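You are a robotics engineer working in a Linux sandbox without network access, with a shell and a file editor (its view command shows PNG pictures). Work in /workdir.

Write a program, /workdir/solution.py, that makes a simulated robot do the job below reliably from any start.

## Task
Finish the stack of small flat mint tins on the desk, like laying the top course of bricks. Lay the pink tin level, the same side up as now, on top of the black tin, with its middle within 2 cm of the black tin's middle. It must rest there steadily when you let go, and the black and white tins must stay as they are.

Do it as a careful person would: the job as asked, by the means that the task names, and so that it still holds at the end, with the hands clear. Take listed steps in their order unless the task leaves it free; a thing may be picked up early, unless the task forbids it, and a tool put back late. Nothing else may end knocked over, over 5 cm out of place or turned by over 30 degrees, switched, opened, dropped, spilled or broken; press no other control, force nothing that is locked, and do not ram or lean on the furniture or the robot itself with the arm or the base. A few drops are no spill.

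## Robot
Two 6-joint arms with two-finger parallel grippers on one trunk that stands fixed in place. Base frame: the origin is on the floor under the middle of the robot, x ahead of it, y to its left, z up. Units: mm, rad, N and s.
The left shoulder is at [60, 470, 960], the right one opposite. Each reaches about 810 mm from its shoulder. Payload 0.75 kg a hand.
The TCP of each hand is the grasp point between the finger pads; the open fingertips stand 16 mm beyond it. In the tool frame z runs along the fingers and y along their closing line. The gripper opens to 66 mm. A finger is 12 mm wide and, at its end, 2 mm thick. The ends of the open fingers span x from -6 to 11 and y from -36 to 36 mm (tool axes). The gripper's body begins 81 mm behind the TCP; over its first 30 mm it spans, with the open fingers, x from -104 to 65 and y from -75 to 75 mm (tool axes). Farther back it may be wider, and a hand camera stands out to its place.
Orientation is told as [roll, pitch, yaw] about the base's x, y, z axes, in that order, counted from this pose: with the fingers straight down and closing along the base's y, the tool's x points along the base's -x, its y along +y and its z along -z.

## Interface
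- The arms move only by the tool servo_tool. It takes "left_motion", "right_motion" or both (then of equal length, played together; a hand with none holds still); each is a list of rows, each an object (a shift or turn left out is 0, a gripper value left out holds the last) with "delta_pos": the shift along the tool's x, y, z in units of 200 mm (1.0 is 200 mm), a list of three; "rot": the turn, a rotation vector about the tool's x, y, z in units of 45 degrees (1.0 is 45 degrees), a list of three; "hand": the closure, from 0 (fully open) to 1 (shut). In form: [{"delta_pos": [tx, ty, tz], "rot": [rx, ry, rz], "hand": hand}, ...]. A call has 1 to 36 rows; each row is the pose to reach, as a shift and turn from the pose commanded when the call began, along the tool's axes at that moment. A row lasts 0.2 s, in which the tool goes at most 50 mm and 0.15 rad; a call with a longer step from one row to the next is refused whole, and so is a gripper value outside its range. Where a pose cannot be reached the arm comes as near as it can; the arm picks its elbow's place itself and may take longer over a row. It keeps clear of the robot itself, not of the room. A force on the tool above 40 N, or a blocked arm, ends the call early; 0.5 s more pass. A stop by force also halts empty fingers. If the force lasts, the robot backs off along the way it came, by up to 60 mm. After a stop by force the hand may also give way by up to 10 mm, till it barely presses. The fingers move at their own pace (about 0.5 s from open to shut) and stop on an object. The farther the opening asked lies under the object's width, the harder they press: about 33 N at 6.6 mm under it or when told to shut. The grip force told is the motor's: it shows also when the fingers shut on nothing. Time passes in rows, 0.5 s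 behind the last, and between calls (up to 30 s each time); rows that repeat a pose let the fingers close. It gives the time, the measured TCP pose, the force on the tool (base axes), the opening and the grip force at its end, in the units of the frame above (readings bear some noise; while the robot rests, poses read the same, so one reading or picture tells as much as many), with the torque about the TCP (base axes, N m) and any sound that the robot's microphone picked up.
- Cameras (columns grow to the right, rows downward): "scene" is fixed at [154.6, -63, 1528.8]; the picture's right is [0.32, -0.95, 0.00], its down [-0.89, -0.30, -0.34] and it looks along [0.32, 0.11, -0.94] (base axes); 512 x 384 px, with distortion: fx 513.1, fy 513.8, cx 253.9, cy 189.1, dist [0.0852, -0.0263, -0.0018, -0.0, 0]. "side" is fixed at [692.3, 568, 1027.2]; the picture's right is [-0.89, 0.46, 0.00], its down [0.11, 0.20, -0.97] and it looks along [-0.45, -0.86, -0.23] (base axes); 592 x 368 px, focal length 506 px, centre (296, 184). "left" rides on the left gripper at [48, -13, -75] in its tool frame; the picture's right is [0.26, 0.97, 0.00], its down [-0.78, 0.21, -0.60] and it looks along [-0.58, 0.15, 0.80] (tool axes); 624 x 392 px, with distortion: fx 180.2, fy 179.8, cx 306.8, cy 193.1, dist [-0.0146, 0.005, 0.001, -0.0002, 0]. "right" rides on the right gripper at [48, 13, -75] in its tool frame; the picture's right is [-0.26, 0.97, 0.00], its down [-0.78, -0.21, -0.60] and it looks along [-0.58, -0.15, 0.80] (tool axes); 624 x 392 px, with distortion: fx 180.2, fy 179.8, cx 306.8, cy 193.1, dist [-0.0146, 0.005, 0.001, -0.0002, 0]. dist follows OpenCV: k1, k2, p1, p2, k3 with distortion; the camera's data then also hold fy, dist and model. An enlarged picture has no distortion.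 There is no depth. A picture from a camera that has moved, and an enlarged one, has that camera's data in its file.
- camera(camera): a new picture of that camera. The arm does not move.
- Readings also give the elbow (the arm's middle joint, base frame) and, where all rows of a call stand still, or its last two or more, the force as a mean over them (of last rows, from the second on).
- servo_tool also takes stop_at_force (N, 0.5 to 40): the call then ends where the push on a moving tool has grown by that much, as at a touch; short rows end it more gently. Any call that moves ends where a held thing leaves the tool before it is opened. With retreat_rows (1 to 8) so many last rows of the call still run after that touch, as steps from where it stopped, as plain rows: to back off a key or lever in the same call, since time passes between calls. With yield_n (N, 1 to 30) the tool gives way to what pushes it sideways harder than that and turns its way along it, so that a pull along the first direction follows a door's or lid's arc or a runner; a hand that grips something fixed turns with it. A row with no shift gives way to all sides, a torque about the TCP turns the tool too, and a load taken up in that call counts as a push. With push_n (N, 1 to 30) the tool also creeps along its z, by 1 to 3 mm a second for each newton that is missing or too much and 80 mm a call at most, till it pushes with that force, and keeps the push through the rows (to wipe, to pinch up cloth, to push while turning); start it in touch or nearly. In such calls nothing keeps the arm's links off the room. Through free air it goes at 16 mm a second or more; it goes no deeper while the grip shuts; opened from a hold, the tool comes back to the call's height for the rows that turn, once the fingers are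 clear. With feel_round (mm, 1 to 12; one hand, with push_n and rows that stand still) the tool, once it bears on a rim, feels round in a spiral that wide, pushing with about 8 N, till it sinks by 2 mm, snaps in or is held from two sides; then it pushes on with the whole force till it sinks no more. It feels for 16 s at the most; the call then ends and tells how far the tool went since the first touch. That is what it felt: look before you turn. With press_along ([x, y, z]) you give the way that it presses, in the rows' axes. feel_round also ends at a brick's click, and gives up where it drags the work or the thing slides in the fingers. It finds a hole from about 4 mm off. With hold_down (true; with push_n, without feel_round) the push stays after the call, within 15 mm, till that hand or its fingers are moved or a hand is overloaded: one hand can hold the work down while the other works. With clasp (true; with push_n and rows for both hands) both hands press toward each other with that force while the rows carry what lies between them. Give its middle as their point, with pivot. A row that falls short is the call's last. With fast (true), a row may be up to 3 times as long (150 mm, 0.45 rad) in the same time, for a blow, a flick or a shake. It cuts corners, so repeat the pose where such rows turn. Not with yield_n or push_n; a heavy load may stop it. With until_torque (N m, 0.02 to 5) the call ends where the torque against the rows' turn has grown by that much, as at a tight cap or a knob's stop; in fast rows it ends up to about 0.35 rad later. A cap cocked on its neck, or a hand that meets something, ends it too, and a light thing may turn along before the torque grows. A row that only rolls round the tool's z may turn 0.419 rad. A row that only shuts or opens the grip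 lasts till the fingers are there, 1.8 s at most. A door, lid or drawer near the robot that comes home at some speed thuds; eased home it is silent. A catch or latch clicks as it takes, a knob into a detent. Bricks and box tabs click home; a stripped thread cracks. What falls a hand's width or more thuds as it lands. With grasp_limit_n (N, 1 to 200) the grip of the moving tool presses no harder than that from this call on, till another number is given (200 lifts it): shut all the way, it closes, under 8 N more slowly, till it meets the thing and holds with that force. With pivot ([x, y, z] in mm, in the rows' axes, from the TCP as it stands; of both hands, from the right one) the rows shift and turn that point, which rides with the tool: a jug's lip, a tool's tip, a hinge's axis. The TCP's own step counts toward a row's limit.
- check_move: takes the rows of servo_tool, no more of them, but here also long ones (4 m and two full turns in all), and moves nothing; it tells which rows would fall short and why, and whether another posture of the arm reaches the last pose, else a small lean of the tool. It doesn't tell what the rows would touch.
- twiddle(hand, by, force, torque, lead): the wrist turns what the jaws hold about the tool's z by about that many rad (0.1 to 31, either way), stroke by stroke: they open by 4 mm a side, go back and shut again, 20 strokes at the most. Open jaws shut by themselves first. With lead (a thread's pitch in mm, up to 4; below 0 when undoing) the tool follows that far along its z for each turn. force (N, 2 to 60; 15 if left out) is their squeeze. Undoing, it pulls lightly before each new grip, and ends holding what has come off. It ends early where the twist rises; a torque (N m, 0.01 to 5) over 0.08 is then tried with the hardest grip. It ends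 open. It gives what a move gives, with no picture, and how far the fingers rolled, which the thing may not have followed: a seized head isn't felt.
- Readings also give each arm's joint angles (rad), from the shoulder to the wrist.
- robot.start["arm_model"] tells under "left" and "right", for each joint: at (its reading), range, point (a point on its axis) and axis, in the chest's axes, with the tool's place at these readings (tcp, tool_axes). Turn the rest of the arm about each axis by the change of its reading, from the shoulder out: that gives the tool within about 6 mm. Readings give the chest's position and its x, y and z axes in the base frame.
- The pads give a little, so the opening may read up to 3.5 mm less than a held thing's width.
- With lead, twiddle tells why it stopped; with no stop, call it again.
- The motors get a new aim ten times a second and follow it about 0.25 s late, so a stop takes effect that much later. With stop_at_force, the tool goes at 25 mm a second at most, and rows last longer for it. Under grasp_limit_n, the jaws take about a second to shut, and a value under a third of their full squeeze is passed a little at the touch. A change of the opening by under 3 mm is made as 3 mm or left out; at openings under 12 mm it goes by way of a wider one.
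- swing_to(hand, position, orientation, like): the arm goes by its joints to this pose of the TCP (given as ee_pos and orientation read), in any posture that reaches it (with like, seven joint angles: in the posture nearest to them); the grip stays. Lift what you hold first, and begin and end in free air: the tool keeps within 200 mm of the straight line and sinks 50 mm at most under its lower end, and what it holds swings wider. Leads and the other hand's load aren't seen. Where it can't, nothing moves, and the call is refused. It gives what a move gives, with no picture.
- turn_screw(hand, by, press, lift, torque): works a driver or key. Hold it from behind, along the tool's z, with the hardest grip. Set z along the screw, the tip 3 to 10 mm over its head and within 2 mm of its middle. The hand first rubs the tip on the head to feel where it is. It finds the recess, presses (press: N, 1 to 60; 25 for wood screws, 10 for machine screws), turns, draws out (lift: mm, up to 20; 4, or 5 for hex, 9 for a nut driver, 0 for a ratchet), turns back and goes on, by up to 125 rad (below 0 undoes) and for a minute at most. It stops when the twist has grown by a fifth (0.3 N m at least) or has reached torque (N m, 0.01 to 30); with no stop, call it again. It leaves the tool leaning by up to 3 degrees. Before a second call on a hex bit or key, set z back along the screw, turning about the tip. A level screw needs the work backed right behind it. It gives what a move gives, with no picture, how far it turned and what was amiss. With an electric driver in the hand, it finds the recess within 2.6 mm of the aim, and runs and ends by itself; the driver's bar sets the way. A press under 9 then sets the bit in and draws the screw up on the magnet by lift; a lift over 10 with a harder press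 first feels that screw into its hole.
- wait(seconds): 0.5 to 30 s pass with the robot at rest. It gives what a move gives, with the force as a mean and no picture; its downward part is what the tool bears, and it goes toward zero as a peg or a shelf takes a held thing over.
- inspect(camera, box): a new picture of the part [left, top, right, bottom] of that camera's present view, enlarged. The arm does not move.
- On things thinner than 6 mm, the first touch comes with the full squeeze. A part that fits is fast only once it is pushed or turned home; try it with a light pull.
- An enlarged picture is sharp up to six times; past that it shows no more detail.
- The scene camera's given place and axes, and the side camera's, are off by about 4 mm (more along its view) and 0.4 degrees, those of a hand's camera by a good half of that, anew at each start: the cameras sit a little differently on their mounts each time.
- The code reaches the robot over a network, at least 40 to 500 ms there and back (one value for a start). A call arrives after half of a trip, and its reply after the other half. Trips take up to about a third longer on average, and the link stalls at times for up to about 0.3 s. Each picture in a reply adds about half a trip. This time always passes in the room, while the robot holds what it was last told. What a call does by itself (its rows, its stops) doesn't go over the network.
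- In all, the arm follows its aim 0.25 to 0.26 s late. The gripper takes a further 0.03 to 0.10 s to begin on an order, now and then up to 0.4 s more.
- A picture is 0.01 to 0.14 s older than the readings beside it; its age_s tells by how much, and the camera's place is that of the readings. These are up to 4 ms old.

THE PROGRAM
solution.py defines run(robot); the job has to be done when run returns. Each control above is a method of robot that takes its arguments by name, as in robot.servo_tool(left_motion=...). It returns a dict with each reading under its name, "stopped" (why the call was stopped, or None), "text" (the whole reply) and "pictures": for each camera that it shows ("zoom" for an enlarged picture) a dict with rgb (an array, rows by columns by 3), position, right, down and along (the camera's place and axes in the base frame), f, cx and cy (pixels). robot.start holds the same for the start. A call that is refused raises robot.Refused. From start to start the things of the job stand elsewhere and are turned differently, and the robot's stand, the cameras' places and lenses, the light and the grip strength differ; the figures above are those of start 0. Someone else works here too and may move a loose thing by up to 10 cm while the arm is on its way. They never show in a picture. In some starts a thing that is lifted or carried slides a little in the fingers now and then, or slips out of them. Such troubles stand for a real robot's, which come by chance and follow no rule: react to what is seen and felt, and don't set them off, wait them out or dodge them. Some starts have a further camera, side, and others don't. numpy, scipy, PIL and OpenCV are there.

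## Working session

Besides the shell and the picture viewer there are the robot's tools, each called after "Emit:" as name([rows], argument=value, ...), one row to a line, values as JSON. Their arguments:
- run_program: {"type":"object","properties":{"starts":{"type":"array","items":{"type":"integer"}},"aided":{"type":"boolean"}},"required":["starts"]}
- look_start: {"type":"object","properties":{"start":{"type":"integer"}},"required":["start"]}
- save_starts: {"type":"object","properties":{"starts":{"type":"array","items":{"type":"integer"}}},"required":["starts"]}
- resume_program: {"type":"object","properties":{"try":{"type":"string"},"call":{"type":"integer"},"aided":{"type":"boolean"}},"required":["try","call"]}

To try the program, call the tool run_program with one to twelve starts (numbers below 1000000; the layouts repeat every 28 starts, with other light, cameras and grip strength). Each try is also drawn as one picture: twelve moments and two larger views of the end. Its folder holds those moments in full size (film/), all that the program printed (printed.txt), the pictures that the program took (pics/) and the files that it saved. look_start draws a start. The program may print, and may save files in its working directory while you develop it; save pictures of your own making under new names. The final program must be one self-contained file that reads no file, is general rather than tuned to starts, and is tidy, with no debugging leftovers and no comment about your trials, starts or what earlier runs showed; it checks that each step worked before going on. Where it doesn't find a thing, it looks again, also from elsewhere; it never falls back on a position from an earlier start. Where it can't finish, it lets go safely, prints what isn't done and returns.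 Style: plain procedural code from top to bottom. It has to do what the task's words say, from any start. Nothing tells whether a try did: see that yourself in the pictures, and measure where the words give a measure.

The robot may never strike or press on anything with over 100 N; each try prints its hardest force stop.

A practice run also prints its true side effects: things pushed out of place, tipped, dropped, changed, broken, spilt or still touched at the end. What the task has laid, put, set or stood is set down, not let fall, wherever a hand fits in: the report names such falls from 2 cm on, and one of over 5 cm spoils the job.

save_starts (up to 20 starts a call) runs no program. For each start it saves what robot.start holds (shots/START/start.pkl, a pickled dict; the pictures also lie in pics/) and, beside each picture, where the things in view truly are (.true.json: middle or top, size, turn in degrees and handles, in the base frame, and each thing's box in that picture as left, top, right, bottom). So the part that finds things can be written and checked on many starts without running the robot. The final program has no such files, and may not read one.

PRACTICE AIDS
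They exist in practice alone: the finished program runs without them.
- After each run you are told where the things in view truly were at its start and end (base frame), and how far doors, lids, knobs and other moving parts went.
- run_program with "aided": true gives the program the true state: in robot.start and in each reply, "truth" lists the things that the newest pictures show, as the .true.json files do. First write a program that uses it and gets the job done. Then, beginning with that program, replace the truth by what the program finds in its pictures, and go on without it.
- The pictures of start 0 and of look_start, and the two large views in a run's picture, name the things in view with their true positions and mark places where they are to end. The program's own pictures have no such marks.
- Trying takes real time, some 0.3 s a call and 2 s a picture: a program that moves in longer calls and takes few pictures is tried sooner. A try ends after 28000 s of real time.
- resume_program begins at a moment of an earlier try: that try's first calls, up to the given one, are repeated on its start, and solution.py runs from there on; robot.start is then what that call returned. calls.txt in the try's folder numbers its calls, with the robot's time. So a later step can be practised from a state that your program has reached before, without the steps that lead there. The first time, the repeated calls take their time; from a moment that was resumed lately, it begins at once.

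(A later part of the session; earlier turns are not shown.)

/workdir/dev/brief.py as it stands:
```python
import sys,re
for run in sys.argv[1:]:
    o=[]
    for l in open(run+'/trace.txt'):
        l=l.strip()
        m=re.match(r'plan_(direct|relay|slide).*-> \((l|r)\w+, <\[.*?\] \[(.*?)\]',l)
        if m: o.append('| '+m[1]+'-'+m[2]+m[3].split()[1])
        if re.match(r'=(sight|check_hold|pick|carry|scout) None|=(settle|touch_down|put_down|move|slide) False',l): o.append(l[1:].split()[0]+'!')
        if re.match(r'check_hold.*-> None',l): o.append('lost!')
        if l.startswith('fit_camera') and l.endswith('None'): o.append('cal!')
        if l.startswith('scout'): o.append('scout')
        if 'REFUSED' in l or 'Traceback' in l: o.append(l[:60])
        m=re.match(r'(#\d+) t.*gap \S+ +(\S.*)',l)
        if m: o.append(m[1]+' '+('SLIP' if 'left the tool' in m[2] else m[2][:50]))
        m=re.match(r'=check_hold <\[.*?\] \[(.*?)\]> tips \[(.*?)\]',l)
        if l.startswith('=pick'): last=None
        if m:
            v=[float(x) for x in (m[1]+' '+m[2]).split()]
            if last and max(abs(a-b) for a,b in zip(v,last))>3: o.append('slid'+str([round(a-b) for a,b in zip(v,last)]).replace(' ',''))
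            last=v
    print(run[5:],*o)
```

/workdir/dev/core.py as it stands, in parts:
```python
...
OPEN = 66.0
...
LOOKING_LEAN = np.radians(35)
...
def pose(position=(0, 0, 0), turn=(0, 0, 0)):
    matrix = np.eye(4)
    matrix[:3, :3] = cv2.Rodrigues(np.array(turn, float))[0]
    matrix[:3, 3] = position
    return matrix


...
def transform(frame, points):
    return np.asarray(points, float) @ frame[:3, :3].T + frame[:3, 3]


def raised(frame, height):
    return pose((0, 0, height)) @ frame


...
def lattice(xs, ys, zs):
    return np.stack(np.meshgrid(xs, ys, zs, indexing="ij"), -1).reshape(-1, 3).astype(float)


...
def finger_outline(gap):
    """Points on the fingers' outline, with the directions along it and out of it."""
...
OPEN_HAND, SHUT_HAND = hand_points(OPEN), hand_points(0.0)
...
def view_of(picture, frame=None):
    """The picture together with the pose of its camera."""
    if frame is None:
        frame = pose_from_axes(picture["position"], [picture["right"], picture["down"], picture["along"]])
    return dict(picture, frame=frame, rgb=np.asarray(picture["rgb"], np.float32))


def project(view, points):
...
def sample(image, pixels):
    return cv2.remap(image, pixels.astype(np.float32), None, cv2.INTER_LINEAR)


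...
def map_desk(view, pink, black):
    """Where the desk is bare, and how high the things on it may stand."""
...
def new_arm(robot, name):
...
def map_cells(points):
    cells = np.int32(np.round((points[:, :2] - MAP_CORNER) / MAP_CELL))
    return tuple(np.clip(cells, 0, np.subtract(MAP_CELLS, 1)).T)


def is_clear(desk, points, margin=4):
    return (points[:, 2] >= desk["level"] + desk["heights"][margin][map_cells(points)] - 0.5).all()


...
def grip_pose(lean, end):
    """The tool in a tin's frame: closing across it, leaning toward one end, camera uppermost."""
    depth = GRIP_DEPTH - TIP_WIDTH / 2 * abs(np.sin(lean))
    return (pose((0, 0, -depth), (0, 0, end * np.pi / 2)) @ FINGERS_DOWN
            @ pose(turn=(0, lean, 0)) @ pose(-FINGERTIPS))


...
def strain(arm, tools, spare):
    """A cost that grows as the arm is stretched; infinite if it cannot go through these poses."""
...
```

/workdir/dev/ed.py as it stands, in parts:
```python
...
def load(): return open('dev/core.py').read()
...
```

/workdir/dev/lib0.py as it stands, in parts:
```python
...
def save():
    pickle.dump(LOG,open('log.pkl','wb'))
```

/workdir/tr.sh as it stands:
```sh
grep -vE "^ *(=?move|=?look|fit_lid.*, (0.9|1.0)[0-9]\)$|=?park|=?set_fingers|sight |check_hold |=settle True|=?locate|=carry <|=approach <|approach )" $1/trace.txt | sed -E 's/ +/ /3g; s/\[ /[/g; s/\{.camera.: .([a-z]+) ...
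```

Emit:
run_program(starts=[219,220,221,222,223,229,235,253,257,263,281,309])

```text
start 219: the program ran to its end; ended at 135 s after 66 calls; force stops 0; side effects: none; picture: runs/024_start219/film.png
truly, at the start (base frame, mm): mint tin middle [499.0, 10.0, 732.0], turned 180.0 degrees; mint tin middle [480.0, -90.0, 746.0], turned 180.0 degrees; mint tin middle [480.0, -90.0, 732.0], turned 180.0 degrees; portable speaker volume dial middle [640.0, -19.0, 796.0], turned to 0.0 degrees (shut 0.0, open 180.0); portable speaker middle [680.0, -15.0, 754.0], turned -175.0 degrees; portable speaker power button middle [740.0, -10.0, 786.0], slid to -0.0 (shut 0.0, open 2.0)
truly, at the end (base frame, mm): mint tin middle [478.0, -93.0, 760.0], turned 180.0 degrees; mint tin middle [480.0, -90.0, 746.0], turned -180.0 degrees; bottle cap middle [490.0, 650.0, 876.0], turned 180.0 degrees; hair clip jaw middle [401.0, 610.0, 732.0], turned to -0.0 degrees (shut 0.0, open 30.0); hair clip middle [400.0, 610.0, 728.0], turned -150.0 degrees; drinking bottle middle [490.0, 650.0, 806.0], turned 180.0 degrees; cup lid middle [410.0, 770.0, 894.0], turned 180.0 degrees; takeaway cup middle [410.0, 770.0, 805.0], turned 180.0 degrees; mint tin middle [480.0, -90.0, 732.0], turned -180.0 degrees
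truly, parts that move: portable speaker volume dial turns from 0 (shut) to 180 (open) degrees: 0 at the start, 0 to 0 on the way, 0 at the end; portable speaker power button slides from 0 (shut) to 2 (open) mm: -0 at the start, -0 to -0 on the way, -0 at the end; hair clip jaw turns from 0 (shut) to 30 (open) degrees: -0 at the start, -0 to -0 on the way, -0 at the end
Done: the pink tin lies on the black tin.

start 220: the program ran to its end; ended at 164 s after 88 calls; force stops 0; side effects: none; picture: runs/024_start220/film.png
truly, at the start (base frame, mm): mint tin middle [547.0, 131.0, 732.0], turned 180.0 degrees; mint tin middle [530.0, -90.0, 746.0], turned 180.0 degrees; mint tin middle [530.0, -90.0, 732.0], turned 180.0 degrees; portable speaker volume dial middle [690.0, -19.0, 796.0], turned to 0.0 degrees (shut 0.0, open 180.0); computer mouse middle [730.0, 250.0, 746.0], turned -160.0 degrees; mouse mat middle [740.0, 220.0, 726.0], turned -176.0 degrees
truly, at the end (base frame, mm): mint tin middle [528.0, -91.0, 760.0], turned 180.0 degrees; mint tin middle [530.0, -90.0, 746.0], turned -180.0 degrees; hair clip jaw middle [451.0, 610.0, 732.0], turned to -0.0 degrees (shut 0.0, open 30.0); hair clip middle [450.0, 610.0, 728.0], turned -150.0 degrees; drinking bottle middle [540.0, 650.0, 806.0], turned 180.0 degrees; cup lid middle [460.0, 770.0, 894.0], turned 180.0 degrees
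truly, parts that move: portable speaker volume dial turns from 0 (shut) to 180 (open) degrees: 0 at the start, 0 to 0 on the way, 0 at the end; hair clip jaw turns from 0 (shut) to 30 (open) degrees: -0 at the start, -0 to -0 on the way, -0 at the end; portable speaker power button slides from 0 (shut) to 2 (open) mm: -0 at the start, -0 to -0 on the way, -0 at the end; laptop lid turns from 0 (shut) to 115 (open) degrees: -0 at the start, -0 to -0 on the way, -0 at the end
Done: the pink tin lies on the black tin.

start 221: the program ran to its end; ended at 193 s after 89 calls; force stops 0; side effects: none; picture: runs/024_start221/film.png
truly, at the start (base frame, mm): mint tin middle [517.0, 107.0, 732.0], turned 180.0 degrees; mint tin middle [530.0, -90.0, 746.0], turned 180.0 degrees; mint tin middle [530.0, -90.0, 732.0], turned 180.0 degrees; portable speaker volume dial middle [690.0, -19.0, 796.0], turned to 0.0 degrees (shut 0.0, open 180.0); portable speaker middle [730.0, -15.0, 754.0], turned -175.0 degrees
truly, at the end (base frame, mm): mint tin middle [530.0, -89.0, 760.0], turned -179.0 degrees; mint tin middle [530.0, -90.0, 746.0], turned -180.0 degrees; bottle cap middle [540.0, 650.0, 876.0], turned 180.0 degrees; hair clip jaw middle [451.0, 610.0, 732.0], turned to -0.0 degrees (shut 0.0, open 30.0); hair clip middle [450.0, 610.0, 728.0], turned -150.0 degrees; drinking bottle middle [540.0, 650.0, 806.0], turned 180.0 degrees; cup lid middle [460.0, 770.0, 894.0], turned 180.0 degrees
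truly, parts that move: portable speaker volume dial turns from 0 (shut) to 180 (open) degrees: 0 at the start, 0 to 0 on the way, 0 at the end; hair clip jaw turns from 0 (shut) to 30 (open) degrees: -0 at the start, -0 to -0 on the way, -0 at the end; portable speaker power button slides from 0 (shut) to 2 (open) mm: -0 at the start, -0 to -0 on the way, -0 at the end
Done: the pink tin lies on the black tin.

start 222: the program ran to its end; ended at 148 s after 83 calls; force stops 0; side effects: none; picture: runs/024_start222/film.png
truly, at the start (base frame, mm): mint tin middle [534.0, 82.0, 732.0], turned -180.0 degrees; mint tin middle [530.0, -90.0, 746.0], turned -180.0 degrees; mint tin middle [530.0, -90.0, 732.0], turned -180.0 degrees; portable speaker volume dial middle [690.0, -18.0, 796.0], turned to 0.0 degrees (shut 0.0, open 180.0); computer mouse middle [730.0, 250.0, 746.0], turned -160.0 degrees; mouse mat middle [740.0, 220.0, 726.0], turned -176.0 degrees; portable speaker middle [730.0, -15.0, 754.0], turned -175.0 degrees
truly, at the end (base frame, mm): mint tin middle [530.0, -90.0, 760.0], turned -180.0 degrees; mint tin middle [530.0, -90.0, 746.0], turned 180.0 degrees; hair clip jaw middle [451.0, 610.0, 732.0], turned to -0.0 degrees (shut 0.0, open 30.0); hair clip middle [450.0, 610.0, 728.0], turned -150.0 degrees; drinking bottle middle [540.0, 650.0, 806.0], turned 180.0 degrees; takeaway cup middle [460.0, 770.0, 805.0], turned 180.0 degrees
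truly, parts that move: portable speaker volume dial turns from 0 (shut) to 180 (open) degrees: 0 at the start, 0 to 0 on the way, 0 at the end; hair clip jaw turns from 0 (shut) to 30 (open) degrees: -0 at the start, -0 to -0 on the way, -0 at the end; portable speaker power button slides from 0 (shut) to 2 (open) mm: -0 at the start, -0 to -0 on the way, -0 at the end
Done: the pink tin lies on the black tin.

start 223: the program ran to its end; ended at 129 s after 76 calls; force stops 0; side effects: none; picture: runs/024_start223/film.png
truly, at the start (base frame, mm): mint tin middle [534.0, 152.0, 732.0], turned 180.0 degrees; mint tin middle [480.0, -90.0, 746.0], turned 180.0 degrees; mint tin middle [480.0, -90.0, 732.0], turned 180.0 degrees; portable speaker volume dial middle [640.0, -19.0, 796.0], turned to 0.0 degrees (shut 0.0, open 180.0); computer mouse middle [680.0, 250.0, 746.0], turned -160.0 degrees; portable speaker middle [680.0, -15.0, 754.0], turned -175.0 degrees
truly, at the end (base frame, mm): mint tin middle [479.0, -91.0, 760.0], turned 180.0 degrees; mint tin middle [479.0, -90.0, 746.0], turned -180.0 degrees; bottle cap middle [490.0, 650.0, 876.0], turned 180.0 degrees; hair clip jaw middle [401.0, 610.0, 732.0], turned to -0.0 degrees (shut 0.0, open 30.0); hair clip middle [400.0, 610.0, 728.0], turned -150.0 degrees; drinking bottle middle [490.0, 650.0, 806.0], turned 180.0 degrees; cup lid middle [410.0, 770.0, 894.0], turned 180.0 degrees; takeaway cup middle [410.0, 770.0, 805.0], turned 180.0 degrees
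truly, parts that move: portable speaker volume dial turns from 0 (shut) to 180 (open) degrees: 0 at the start, 0 to 0 on the way, 0 at the end; hair clip jaw turns from 0 (shut) to 30 (open) degrees: -0 at the start, -0 to -0 on the way, -0 at the end; portable speaker power button slides from 0 (shut) to 2 (open) mm: -0 at the start, -0 to -0 on the way, -0 at the end; laptop lid turns from 0 (shut) to 115 (open) degrees: -0 at the start, -0 to -0 on the way, -0 at the end
Done: the pink tin lies on the black tin.

start 229: the program ran to its end; ended at 214 s after 101 calls; force stops 0; side effects: none; picture: runs/024_start229/film.png
truly, at the start (base frame, mm): mint tin middle [602.0, 166.0, 732.0], turned 180.0 degrees; mint tin middle [530.0, -90.0, 746.0], turned 180.0 degrees; mint tin middle [530.0, -90.0, 732.0], turned 180.0 degrees; portable speaker volume dial middle [690.0, -19.0, 796.0], turned to 0.0 degrees (shut 0.0, open 180.0); portable speaker middle [730.0, -15.0, 754.0], turned -175.0 degrees; computer mouse middle [730.0, 250.0, 746.0], turned -160.0 degrees; portable speaker power button middle [790.0, -10.0, 786.0], slid to -0.0 (shut 0.0, open 2.0); mouse mat middle [740.0, 220.0, 726.0], turned -176.0 degrees
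truly, at the end (base frame, mm): mint tin middle [528.0, -91.0, 760.0], turned -179.0 degrees; mint tin middle [530.0, -90.0, 746.0], turned 180.0 degrees; bottle cap middle [540.0, 650.0, 876.0], turned 180.0 degrees; hair clip jaw middle [451.0, 610.0, 732.0], turned to -0.0 degrees (shut 0.0, open 30.0); hair clip middle [450.0, 610.0, 728.0], turned -150.0 degrees; drinking bottle middle [540.0, 650.0, 806.0], turned 180.0 degrees; cup lid middle [460.0, 770.0, 894.0], turned 180.0 degrees
truly, parts that move: portable speaker volume dial turns from 0 (shut) to 180 (open) degrees: 0 at the start, 0 to 0 on the way, 0 at the end; portable speaker power button slides from 0 (shut) to 2 (open) mm: -0 at the start, -0 to -0 on the way, -0 at the end; hair clip jaw turns from 0 (shut) to 30 (open) degrees: -0 at the start, -0 to -0 on the way, -0 at the end; laptop lid turns from 0 (shut) to 115 (open) degrees: -0 at the start, -0 to -0 on the way, -0 at the end
Done: the pink tin lies on the black tin.

start 235: the program ran to its end; ended at 130 s after 77 calls; force stops 0; side effects: none; picture: runs/024_start235/film.png
truly, at the start (base frame, mm): mint tin middle [589.0, 141.0, 732.0], turned 180.0 degrees; mint tin middle [530.0, -90.0, 746.0], turned 180.0 degrees; mint tin middle [530.0, -90.0, 732.0], turned 180.0 degrees; portable speaker volume dial middle [690.0, -19.0, 796.0], turned to 0.0 degrees (shut 0.0, open 180.0); portable speaker middle [730.0, -15.0, 754.0], turned -175.0 degrees; computer mouse middle [730.0, 250.0, 746.0], turned -160.0 degrees; mouse mat middle [740.0, 220.0, 726.0], turned -176.0 degrees; portable speaker power button middle [790.0, -10.0, 786.0], slid to -0.0 (shut 0.0, open 2.0); hair clip jaw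 middle [451.0, 610.0, 732.0], turned to -0.0 degrees (shut 0.0, open 30.0); hair clip middle [450.0, 610.0, 728.0], turned -150.0 degrees; bottle cap middle [540.0, 650.0, 876.0], turned 180.0 degrees
truly, at the end (base frame, mm): mint tin middle [533.0, -92.0, 760.0], turned 179.0 degrees; mint tin middle [530.0, -90.0, 746.0], turned 180.0 degrees; bottle cap middle [540.0, 650.0, 876.0], turned 180.0 degrees; hair clip jaw middle [451.0, 610.0, 732.0], turned to -0.0 degrees (shut 0.0, open 30.0); hair clip middle [450.0, 610.0, 728.0], turned -150.0 degrees; drinking bottle middle [540.0, 650.0, 806.0], turned 180.0 degrees; cup lid middle [460.0, 770.0, 894.0], turned 180.0 degrees
truly, parts that move: portable speaker volume dial turns from 0 (shut) to 180 (open) degrees: 0 at the start, 0 to 0 on the way, 0 at the end; portable speaker power button slides from 0 (shut) to 2 (open) mm: -0 at the start, -0 to -0 on the way, -0 at the end; hair clip jaw turns from 0 (shut) to 30 (open) degrees: -0 at the start, -0 to -0 on the way, -0 at the end; laptop lid turns from 0 (shut) to 115 (open) degrees: -0 at the start, -0 to -0 on the way, -0 at the end
Done: the pink tin lies on the black tin.

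start 253: the program ran to its end; ended at 132 s after 72 calls; force stops 0; side effects: none; picture: runs/024_start253/film.png
truly, at the start (base frame, mm): mint tin middle [545.0, -66.0, 732.0], turned 180.0 degrees; mint tin middle [480.0, -90.0, 746.0], turned 180.0 degrees; mint tin middle [480.0, -90.0, 732.0], turned 180.0 degrees; portable speaker volume dial middle [640.0, -19.0, 796.0], turned to 0.0 degrees (shut 0.0, open 180.0); portable speaker middle [680.0, -15.0, 754.0], turned -175.0 degrees; portable speaker power button middle [740.0, -10.0, 786.0], slid to -0.0 (shut 0.0, open 2.0); computer mouse middle [680.0, 250.0, 746.0], turned -160.0 degrees; mouse mat middle [690.0, 220.0, 726.0], turned -176.0 degrees
truly, at the end (base frame, mm): mint tin middle [477.0, -88.0, 760.0], turned 180.0 degrees; mint tin middle [480.0, -89.0, 746.0], turned 180.0 degrees; hair clip jaw middle [401.0, 610.0, 732.0], turned to -0.0 degrees (shut 0.0, open 30.0); hair clip middle [400.0, 610.0, 728.0], turned -150.0 degrees; drinking bottle middle [490.0, 650.0, 806.0], turned 180.0 degrees; takeaway cup middle [410.0, 770.0, 805.0], turned 180.0 degrees; mint tin middle [480.0, -90.0, 732.0], turned 180.0 degrees
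truly, parts that move: portable speaker volume dial turns from 0 (shut) to 180 (open) degrees: 0 at the start, 0 to 0 on the way, 0 at the end; portable speaker power button slides from 0 (shut) to 2 (open) mm: -0 at the start, -0 to -0 on the way, -0 at the end; hair clip jaw turns from 0 (shut) to 30 (open) degrees: -0 at the start, -0 to -0 on the way, -0 at the end
Done: the pink tin lies on the black tin.

start 257: the program ran to its end; ended at 201 s after 98 calls; force stops 0; side effects: none; picture: runs/024_start257/film.png
truly, at the start (base frame, mm): mint tin middle [602.0, 166.0, 732.0], turned 180.0 degrees; mint tin middle [530.0, -90.0, 746.0], turned 180.0 degrees; cup lid middle [460.0, 770.0, 894.0], turned 180.0 degrees; takeaway cup middle [460.0, 770.0, 805.0], turned 180.0 degrees; bottle cap middle [540.0, 650.0, 876.0], turned 180.0 degrees; drinking bottle middle [540.0, 650.0, 806.0], turned 180.0 degrees; hair clip jaw middle [451.0, 610.0, 732.0], turned to -0.0 degrees (shut 0.0, open 30.0); mint tin middle [530.0, -90.0, 732.0], turned 180.0 degrees; small card box middle [570.0, 800.0, 767.0], turned -150.0 degrees; portable speaker volume dial middle [690.0, -19.0, 796.0], turned to 0.0 degrees (shut 0.0, open 180.0); desk lamp head middle [750.0, 785.0, 1045.0], turned to 48.0 degrees (shut 0.0, open 60.0)
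truly, at the end (base frame, mm): mint tin middle [526.0, -92.0, 760.0], turned -179.0 degrees; mint tin middle [530.0, -90.0, 746.0], turned -180.0 degrees; bottle cap middle [540.0, 650.0, 876.0], turned 180.0 degrees; hair clip jaw middle [451.0, 610.0, 732.0], turned to -0.0 degrees (shut 0.0, open 30.0); drinking bottle middle [540.0, 650.0, 806.0], turned 180.0 degrees; cup lid middle [460.0, 770.0, 894.0], turned 180.0 degrees
truly, parts that move: hair clip jaw turns from 0 (shut) to 30 (open) degrees: -0 at the start, -0 to -0 on the way, -0 at the end; portable speaker volume dial turns from 0 (shut) to 180 (open) degrees: 0 at the start, 0 to 0 on the way, 0 at the end; desk lamp head turns from 0 (shut) to 60 (open) degrees: 48 at the start, 48 to 48 on the way, 48 at the end; portable speaker power button slides from 0 (shut) to 2 (open) mm: -0 at the start, -0 to -0 on the way, -0 at the end; laptop lid turns from 0 (shut) to 115 (open) degrees: -0 at the start, -0 to -0 on the way, -0 at the end
Done: the pink tin lies on the black tin.

start 263: the program ran to its end; ended at 162 s after 80 calls; force stops 0; side effects: none; picture: runs/024_start263/film.png
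truly, at the start (base frame, mm): mint tin middle [589.0, 141.0, 732.0], turned 180.0 degrees; mint tin middle [530.0, -90.0, 746.0], turned 180.0 degrees; mint tin middle [530.0, -90.0, 732.0], turned 180.0 degrees; portable speaker volume dial middle [690.0, -19.0, 796.0], turned to 0.0 degrees (shut 0.0, open 180.0); computer mouse middle [730.0, 250.0, 746.0], turned -160.0 degrees; portable speaker middle [730.0, -15.0, 754.0], turned -175.0 degrees; mouse mat middle [740.0, 220.0, 726.0], turned -176.0 degrees; portable speaker power button middle [790.0, -10.0, 786.0], slid to -0.0 (shut 0.0, open 2.0)
truly, at the end (base frame, mm): mint tin middle [530.0, -89.0, 760.0], turned 180.0 degrees; mint tin middle [529.0, -90.0, 746.0], turned 180.0 degrees; bottle cap middle [540.0, 650.0, 876.0], turned 180.0 degrees; hair clip jaw middle [451.0, 610.0, 732.0], turned to -0.0 degrees (shut 0.0, open 30.0); hair clip middle [450.0, 610.0, 728.0], turned -150.0 degrees; drinking bottle middle [540.0, 650.0, 806.0], turned 180.0 degrees
truly, parts that move: portable speaker volume dial turns from 0 (shut) to 180 (open) degrees: 0 at the start, 0 to 0 on the way, 0 at the end; portable speaker power button slides from 0 (shut) to 2 (open) mm: -0 at the start, -0 to -0 on the way, -0 at the end; hair clip jaw turns from 0 (shut) to 30 (open) degrees: -0 at the start, -0 to -0 on the way, -0 at the end; laptop lid turns from 0 (shut) to 115 (open) degrees: -0 at the start, -0 to -0 on the way, -0 at the end
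Done: the pink tin lies on the black tin.

start 281: the program ran to its end; ended at 109 s after 59 calls; force stops 0; side effects: none; picture: runs/024_start281/film.png
truly, at the start (base frame, mm): mint tin middle [545.0, -66.0, 732.0], turned -180.0 degrees; mint tin middle [480.0, -90.0, 746.0], turned -180.0 degrees; mint tin middle [480.0, -90.0, 732.0], turned -180.0 degrees; portable speaker volume dial middle [640.0, -18.0, 796.0], turned to 0.0 degrees (shut 0.0, open 180.0); portable speaker middle [680.0, -15.0, 754.0], turned -175.0 degrees; portable speaker power button middle [740.0, -10.0, 786.0], slid to -0.0 (shut 0.0, open 2.0)
truly, at the end (base frame, mm): mint tin middle [480.0, -88.0, 760.0], turned 180.0 degrees; mint tin middle [480.0, -89.0, 746.0], turned 180.0 degrees; bottle cap middle [490.0, 650.0, 876.0], turned 180.0 degrees; hair clip jaw middle [401.0, 610.0, 732.0], turned to -0.0 degrees (shut 0.0, open 30.0); hair clip middle [400.0, 610.0, 728.0], turned -150.0 degrees; drinking bottle middle [490.0, 650.0, 806.0], turned 180.0 degrees; cup lid middle [410.0, 770.0, 894.0], turned 180.0 degrees; takeaway cup middle [410.0, 770.0, 805.0], turned 180.0 degrees
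truly, parts that move: portable speaker volume dial turns from 0 (shut) to 180 (open) degrees: 0 at the start, 0 to 0 on the way, 0 at the end; portable speaker power button slides from 0 (shut) to 2 (open) mm: -0 at the start, -0 to -0 on the way, -0 at the end; hair clip jaw turns from 0 (shut) to 30 (open) degrees: -0 at the start, -0 to -0 on the way, -0 at the end
Done: the pink tin lies on the black tin.

start 309: the program ran to its end; ended at 116 s after 56 calls; force stops 0; side effects: none; picture: runs/024_start309/film.png
truly, at the start (base frame, mm): mint tin middle [545.0, -66.0, 732.0], turned 180.0 degrees; mint tin middle [480.0, -90.0, 746.0], turned 180.0 degrees; mint tin middle [480.0, -90.0, 732.0], turned 180.0 degrees; portable speaker volume dial middle [640.0, -19.0, 796.0], turned to 0.0 degrees (shut 0.0, open 180.0); portable speaker middle [680.0, -15.0, 754.0], turned -175.0 degrees; portable speaker power button middle [740.0, -10.0, 786.0], slid to -0.0 (shut 0.0, open 2.0); computer mouse middle [680.0, 250.0, 746.0], turned -160.0 degrees
truly, at the end (base frame, mm): mint tin middle [478.0, -92.0, 760.0], turned -179.0 degrees; mint tin middle [480.0, -90.0, 746.0], turned -180.0 degrees; hair clip jaw middle [401.0, 610.0, 732.0], turned to -0.0 degrees (shut 0.0, open 30.0); hair clip middle [400.0, 610.0, 728.0], turned -150.0 degrees; drinking bottle middle [490.0, 650.0, 806.0], turned 180.0 degrees; takeaway cup middle [410.0, 770.0, 805.0], turned 180.0 degrees
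truly, parts that move: portable speaker volume dial turns from 0 (shut) to 180 (open) degrees: 0 at the start, 0 to 0 on the way, 0 at the end; portable speaker power button slides from 0 (shut) to 2 (open) mm: -0 at the start, -0 to -0 on the way, -0 at the end; hair clip jaw turns from 0 (shut) to 30 (open) degrees: -0 at the start, -0 to -0 on the way, -0 at the end
Done: the pink tin lies on the black tin.
```

```bash
cd /workdir && python dev/brief.py runs/024_* | cut -c1-260; sh tr.sh runs/023_start218 200 | grep -n -i -A3 "calibrate\|fit_camera" | head -50; ls runs/023_start218/pics | head -30
```

```text
024_start219 | direct-r35. pick! | direct-r35.
024_start220 | relay-l25. sight! sight! pick! | relay-l20. | direct-r35.
024_start221 | relay-l25. | direct-r35.
024_start222 | relay-l25. | direct-r35.
024_start223 | relay-l20. | direct-r20.
024_start229 | relay-l35. sight! sight! pick! | relay-l35. slid[0,2,0,0,0,4] | direct-r35.
024_start235 | relay-l30. | direct-r35.
024_start253 | slide-r21.5 | direct-r30.
024_start257 | relay-l30. slid[0,1,0,0,0,3] | direct-r35. #55 SLIP move! settle! carry! | direct-r35.
024_start263 | relay-l30. slid[0,2,0,0,0,4] slid[1,0,0,0,0,4] | direct-r35.
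024_start281 | slide-r15.8 sight! sight! slide! | direct-r25.
024_start309 | slide-r21.5 sight! sight! slide! | direct-r20.
12:      calibrate  right {}
13-          #6 t16.3 r rows 27 at [436.5, 23.9, 787.9] [-1. 33.7 -90.4] F [-15.6, -15.8, 5.5] gap 66.0/0.0 
14-        #7 inspect right 
15:        fit_camera_mount {} 66.00 -> None
16-          #8 t18.9 r rows 9 at [497.3, -30.7, 801.3] [-0.5 35.1 -90.4] F [-20.5, -14.1, 4.3] gap 66.0/0.2 
17-        #9 inspect right 
18:        fit_camera_mount {} 66.00 -> None
19-          #10 t21.3 r rows 8 at [441.6, 8.0, 801.3] [0.6 34.8 -89.5] F [19.0, 16.8, -8.1] gap 66.0/0.1 
20-        #11 inspect right 
21:        fit_camera_mount {} 66.00 -> None
22:      =calibrate None
23-        #12 t24.2 r rows 11 at [411.9, 106.0, 887.4] [0.2 34.9 -89.9] F [-22.2, -29.3, -2.3] gap 66.0/0.1 
24-        #13 t26.8 r rows 10 at [409.7, 107.9, 821.5] [0. 34.8 -90. ] F [5.3, 6.8, 5.0] gap 66.0/0.2 
25-          #14 inspect right 
000_left.json
000_left.png
000_right.json
000_right.png
000_scene.json
000_scene.png
000_side.json
000_side.png
004_scene.json
004_scene.png
005_zoom.json
005_zoom.png
006_zoom.json
006_zoom.png
009_zoom.json
009_zoom.png
011_zoom.json
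011_zoom.png
013_zoom.json
013_zoom.png
018_zoom.json
018_zoom.png
020_zoom.json
020_zoom.png
022_zoom.json
022_zoom.png
025_zoom.json
025_zoom.png
031_zoom.json
031_zoom.png
```

```bash
cd /workdir && export OMP_NUM_THREADS=1 && cat > dev/m1.py <<'EOF'
import sys, pickle; sys.path.insert(0,'dev')
import numpy as np, cv2
import core as C
from PIL import Image
L=pickle.load(open('runs/023_start218/log.pkl','rb'))
class R: start=L[0][2]
arm=C.new_arm(R,'right')
ims=[]
for i in (7,9,11):
    z=C.view_of(L[i][2]['pictures']['zoom'],arm['lens']['frame'])
    im=np.uint8(z['rgb']).copy()
    for p in C.project(z,C.finger_outline(66.0)[0]): cv2.circle(im,tuple(int(round(v)) for v in p),1,(255,0,0),-1)
    ims.append(im); print(im.shape,z['f'])
Image.fromarray(np.vstack(ims[:2])).save('v/m1.png')
EOF
python dev/m1.py
```

```text
(388, 624, 3) 384.3
(388, 624, 3) 384.3
(388, 624, 3) 384.3
```

View /workdir/v/m1.png

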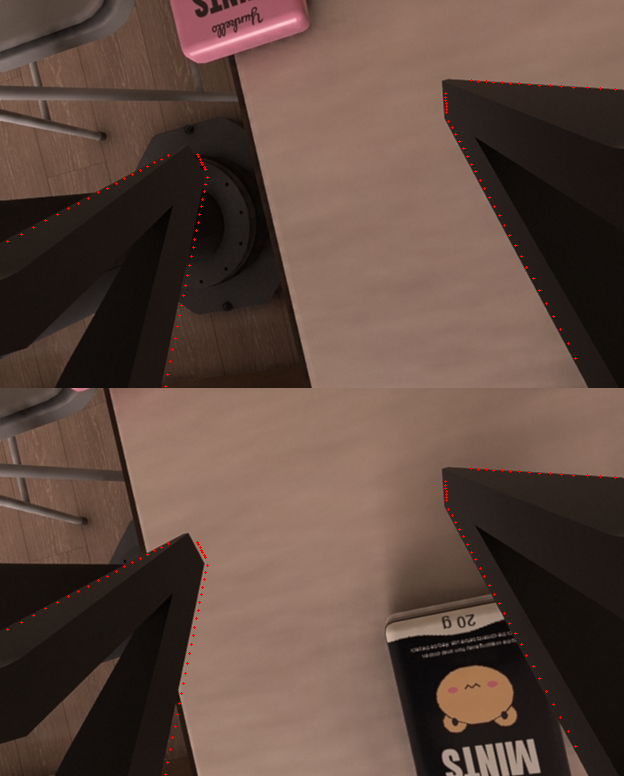

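```bash
cd /workdir && cat dev/k14.py; cat dev/k15.py
```

```text
import sys,pickle,numpy as np,cv2
sys.path.insert(0,'dev'); import core as C
ims=[]
for run,i in (('022_start225',5),('022_start197',1),('022_start202',0)):
    name,n,pic,fr,a,_,tr=[x for x in pickle.load(open(f'runs/{run}/fits.pkl','rb')) if x[0]=='map_desk'][i]
    v=C.view_of(pic,fr); d=C.map_desk(v,*a)
    g=C.lattice(*(c+2*np.arange(k) for c,k in zip(C.MAP_CORNER,C.MAP_CELLS)),[d['level']]).reshape(*C.MAP_CELLS,3)
    im=C.sample(v['rgb'],C.project(v,g)).astype(np.uint8)
    for m,col in ((d['top'],(0,255,0)),(np.uint8(d['heights'][0]>0),(255,0,0))):
        cv2.drawContours(im,cv2.findContours(m,cv2.RETR_LIST,cv2.CHAIN_APPROX_NONE)[0],-1,col,1)
    print(run,'edge y at x=560:',-450+2*np.argmax(d['top'][155]),'black',a[1][:2,3])
    ims.append(im[::-1,::-1][:,60:400])
cv2.imwrite('v/k14.png',cv2.resize(np.hstack(ims)[...,::-1],None,fx=1.4,fy=1.4))
import sys,glob,pickle,re,numpy as np,cv2
sys.path.insert(0,'dev'); import core as C
np.set_printoptions(precision=0,suppress=True,linewidth=200)
import os
if not os.path.exists('v/scenes.pkl') or len(sys.argv)>1:
    S={}
    for f in sorted(glob.glob('runs/*/trace.txt')):
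        if int(f[5:8])<9 or f.startswith('runs/017'): continue
        key=int(f.split('start')[1].split('/')[0])
        m=re.search(r'^=survey \(<\[([^\]]*)\] \[([^\]]*)\]>, <\[([^\]]*)\] \[([^\]]*)\]',open(f).read(),re.M)
        if key in S or not m: continue
        v=[np.array(g.split(),float) for g in m.groups()]
        L=pickle.load(open(f.replace('trace.txt','log.pkl'),'rb'))
        pic=[r for n,k,r in L if n=='camera' and k['camera']=='scene'][0]['pictures']['scene']
        st=dict(L[0][2]); st['pictures']={h:dict(st['pictures'][h],rgb=st['pictures'][h]['rgb'][:2,:2]) for h in ('left','right')} if 'left' in st['pictures'] else None
        if st['pictures']: S[key]=(pic,C.pose(v[0],(0,0,np.radians(v[1][2]))),C.pose(v[2],(0,0,np.radians(v[3][2]))),st)
    pickle.dump(S,open('v/scenes.pkl','wb'))
S=pickle.load(open('v/scenes.pkl','rb'))
class R: pass
for key,(pic,pink,black,st) in sorted(S.items()):
    d=C.map_desk(C.view_of(pic),pink,black); r=R(); r.start=st
    arms=[C.new_arm(r,h) for h in ('left','right')]; top=C.turned_like(C.raised(black,14),pink)
    e=[250+2*np.argmax(d[k][:,225])-black[0,3] for k in ('bare','top')]
    ey=-450+2*np.argmax(d['top'][155])-black[1,3]
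    p=C.plan_relay(arms,pink,top,d)
    d['bare'][:int((black[0,3]-250)/2)]=1
    q=C.plan_relay(arms,pink,top,d)
    print(key,round(black[0,3]),'cam',np.array(pic['position']),'edge',np.array(e),round(ey),'spot',p and C.shift_between(black,p[2])[:2],'free',q and C.shift_between(black,q[2])[:2])
```

```bash
cd /workdir && export OMP_NUM_THREADS=1 && timeout 550 python dev/k15.py new | tail -26 | cut -c1-150; cat > dev/m2.py <<'EOF'
import sys,pickle,numpy as np,cv2
sys.path.insert(0,'dev'); import core as C
S=pickle.load(open('v/scenes.pkl','rb'))
ims=[]
for key in map(int,sys.argv[1:]):
    pic,pink,black,st=S[key]
    v=C.view_of(pic); d=C.map_desk(v,pink,black)
    g=C.lattice(*(c+2*np.arange(k) for c,k in zip(C.MAP_CORNER,C.MAP_CELLS)),[d['level']]).reshape(*C.MAP_CELLS,3)
    im=C.sample(v['rgb'],C.project(v,g)).astype(np.uint8)
    for m,col in ((d['top'],(0,255,0)),(d['bare'],(0,0,255)),(np.uint8(d['heights'][0]>0),(255,0,0))):
        cv2.drawContours(im,cv2.findContours(m,cv2.RETR_LIST,cv2.CHAIN_APPROX_NONE)[0],-1,col,1)
    ims.append(im[::-1,::-1])
while len(ims)%3: ims.append(0*ims[0])
cv2.imwrite('v/m2.png',np.vstack([np.hstack(ims[i:i+3]) for i in range(0,len(ims),3)])[...,::-1])
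EOF
python dev/m2.py 218 217 257
```

```text
206 477 cam [ 175. -142. 1538.] edge [-185. -209.] -112 spot [-88.   0.] free [-88.   0.]
207 533 cam [ 341.  110. 1598.] edge [-149. -165.] -111 spot [-88.  48.] free [-88.  48.]
208 483 cam [ 170.  -74. 1533.] edge [-163. -207.] -112 spot [-88.  16.] free [-88.  16.]
209 539 cam [ 486. -138. 1579.] edge [-129. -133.] -96 spot [-72.  96.] free [-88.  80.]
210 532 cam [ 490.   57. 1560.] edge [-130. -130.] -112 spot [-72.  96.] free [-88.  64.]
211 538 cam [ 594.   60. 1560.] edge [-130. -130.] -110 spot [-72.  96.] free [-88.  64.]
212 470 cam [ 514.  -54. 1554.] edge [-130. -132.] -6 spot [-40.  96.] free [-88.  32.]
213 533 cam [ 674.  -16. 1566.] edge [-129. -129.] -110 spot [-72.  96.] free [-88.  64.]
214 476 cam [ 521.  -77. 1557.] edge [-130. -130.] 8 spot [-72.  96.] free [-88.  48.]
215 530 cam [ 522.   89. 1570.] edge [-128. -130.] -111 spot [-72.  96.] free [-88.  64.]
216 480 cam [ 159.   25. 1580.] edge [-186. -214.] -110 spot [-88.  48.] free [-88.  48.]
217 536 cam [ 686.  111. 1548.] edge [-128. -130.] -112 spot [-72.  96.] free [-88.  80.]
218 531 cam [ 567. -178. 1536.] edge [-129. -147.] -71 spot [-72.  96.] free [-88.  64.]
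219 474 cam [ 405.   42. 1561.] edge [-130. -134.] -111 spot [-56.  96.] free [-88.  16.]
220 531 cam [ 597.  -43. 1563.] edge [-129. -129.] -109 spot [-72.  96.] free [-88.  64.]
221 529 cam [ 270.  -21. 1581.] edge [-167. -191.] -111 spot [-88.  64.] free [-88.  64.]
222 524 cam [ 616.  -83. 1559.] edge [-130. -132.] -109 spot [-72.  96.] free [-88.  64.]
223 478 cam [ 487.  -63. 1602.] edge [-128. -132.] -110 spot [-40.  96.] free [-88.  48.]
225 477 cam [ 647. -141. 1537.] edge [-129. -131.] -111 spot None free None
229 531 cam [ 370.   43. 1619.] edge [-141. -161.] -110 spot [-88.  48.] free [-88.  48.]
235 526 cam [ 727.   75. 1537.] edge [-128. -130.] -110 spot [-72.  96.] free [-88.  48.]
253 477 cam [ 527.  -99. 1566.] edge [-129. -129.] -111 spot None free None
257 530 cam [ 737.  551. 1732.] edge [-128. -132.] -117 spot [-72.  96.] free [-88.  64.]
263 526 cam [ 559.   79. 1597.] edge [-128. -128.] -111 spot [-72.  96.] free [-88.  48.]
281 477 cam [ 601. -112. 1541.] edge [-129. -131.] -109 spot None free None
309 474 cam [ 490.   -2. 1562.] edge [-130. -130.] -110 spot None free None
```

View /workdir/v/m2.png

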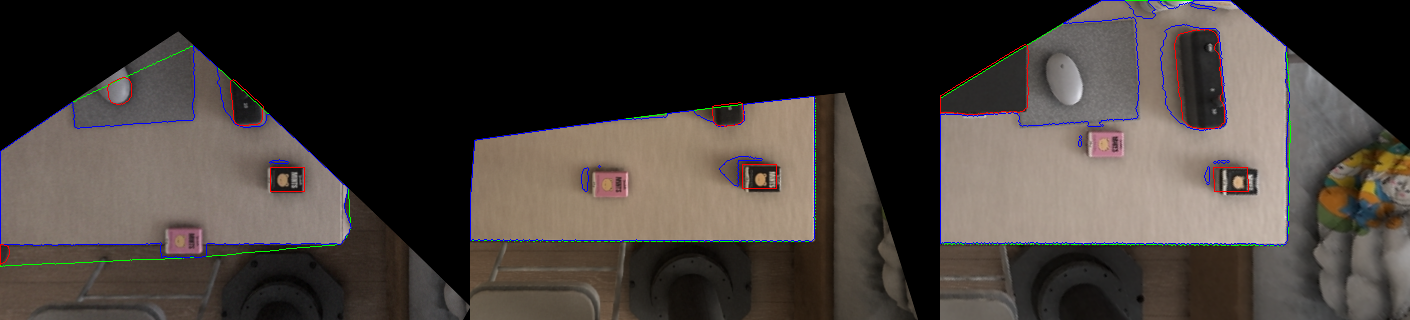

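```bash
cd /workdir && export OMP_NUM_THREADS=1 && python dev/brief.py runs/01[3-9]_* runs/02*_* | grep "cal!" | cut -c1-150; echo; grep -h "fit_camera_mount" runs/01[3-9]_*/trace.txt runs/02*/trace.txt | awk '{print ($NF=="None")}' | sort | uniq -c
cat > dev/m3.py <<'EOF'
import sys,pickle,numpy as np,cv2
sys.path.insert(0,'dev'); import core as C
from core import *
np.set_printoptions(precision=2,suppress=True,linewidth=200)
S=pickle.load(open('v/scenes.pkl','rb'))
class R: pass
def pb(arm,desk,lim,h=70,step=20):
    hand = pose((0, 0, desk["level"] + h)) @ grip_pose(LOOKING_LEAN, arm["side"])
    eye = (hand @ arm["lens"]["frame"])[:3, 3]
    outline = finger_outline(OPEN)[0]
    rays = transform(hand, outline[outline[:, 2] > -20]) - eye
    ground = eye + rays * (desk["level"] - eye[2]) / rays[:, 2:]
    room = cv2.distanceTransform(desk["bare"] & (desk["heights"][4] == 0), cv2.DIST_L2, 3)
    spots = sorted(lattice(range(400, 620, step), range(-240, 241, step), [0]),
                   key=lambda spot: np.exp(-room[map_cells(ground + spot)] / 20).sum())
    out=[]
    for s in spots:
        tool=pose(s)@hand
        if strain(arm,[tool],0)<=lim and is_clear(desk, transform(raised(tool, -30), OPEN_HAND), 10):
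            out.append(f"({s[0]:.0f},{s[1]:.0f}){(room[map_cells(ground+s)]>1).mean():.2f}")
            if len(out)>=12: break
    return ' '.join(out[:12:4])
for key in (218,217,257,206,207,208,209,210,212,221,229,253):
    pic,pink,black,st=S[key]
    d=C.map_desk(C.view_of(pic),pink,black); r=R(); r.start=st
    arm=C.new_arm(r,'right')
    print(key,round(black[0,3]),pb(arm,d,0),'|',pb(arm,d,1),'|',pb(arm,d,3))
EOF
python dev/m3.py
```

```text
013_start62 | direct-r35. cal! cal!
013_start67 | relay-l35. sight! pick! | slide-l20.3 | relay-l35. | direct-r35. cal!
015_start67 | relay-l35. | direct-r35. cal! slid[1,2,0,0,0,4] slid[0,3,0,0,0,3]
016_start73 | relay-l30. | direct-r35. cal!
022_start202 | direct-r35. cal!
023_start218 | direct-r35. cal! cal! cal!

    147 0
      9 1
218 531 (440,40)0.50 (520,-60)0.84 (440,20)0.50 | (520,-20)0.93 (480,20)0.75 (440,40)0.50 | (520,0)0.93 (480,40)0.76 (540,-60)0.96
217 536 (560,-120)1.00 (540,-100)0.96 (520,-140)0.92 | (560,-120)1.00 (540,-100)0.96 (580,-140)0.93 | (560,-120)1.00 (540,-100)0.96 (540,-160)0.88
257 530 (540,-140)0.97 (540,-160)0.92 (520,-120)0.93 | (540,-140)0.97 (580,-160)0.95 (560,-120)1.00 | (520,0)0.93 (540,-120)0.97 (600,-160)0.95
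206 477 (440,40)1.00 (440,20)1.00 (480,0)0.97 | (440,60)1.00 (420,60)0.97 (400,100)0.92 | (460,60)1.00 (480,40)1.00 (420,60)0.97
207 533 (540,-120)1.00 (560,-140)1.00 (520,-100)0.97 | (540,-120)1.00 (540,-80)1.00 (500,0)0.89 | (520,0)0.97 (540,-20)0.96 (540,-80)1.00
208 483 (440,40)0.99 (440,20)0.99 (400,60)0.87 | (460,40)1.00 (480,20)1.00 (400,100)0.89 | (460,60)1.00 (440,60)0.99 (480,20)1.00
209 539 (560,-120)0.99 (560,-140)0.93 (420,40)0.50 | (560,-100)1.00 (560,-80)1.00 (560,-140)0.93 | (560,-100)1.00 (540,-120)0.96 (540,-40)0.96
210 532 (540,-120)0.97 (540,-140)0.97 (520,-140)0.93 | (540,-120)0.97 (540,-140)0.97 (520,-20)0.93 | (520,0)0.93 (540,-20)0.93 (580,-140)0.96
212 470 (460,20)0.93 (440,20)0.88 (420,40)0.76 | (460,40)0.93 (440,40)0.88 (480,-20)0.91 | (480,40)0.97 (460,20)0.93 (480,0)0.92
221 529 (540,-120)1.00 (560,-120)0.97 (520,-140)1.00 | (540,-120)1.00 (560,-120)0.97 (560,-100)0.97 | (540,-120)1.00 (520,0)1.00 (560,-120)0.97
229 531 (540,-120)1.00 (560,-140)1.00 (520,-120)0.97 | (540,-120)1.00 (560,-120)1.00 (560,-100)1.00 | (520,0)0.95 (540,-100)1.00 (560,-140)1.00
253 477 (480,0)0.93 (480,-120)0.96 (480,-100)0.96 | (480,20)0.96 (440,60)0.86 (500,-140)1.00 | (480,40)0.96 (500,20)0.99 (440,60)0.86
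```

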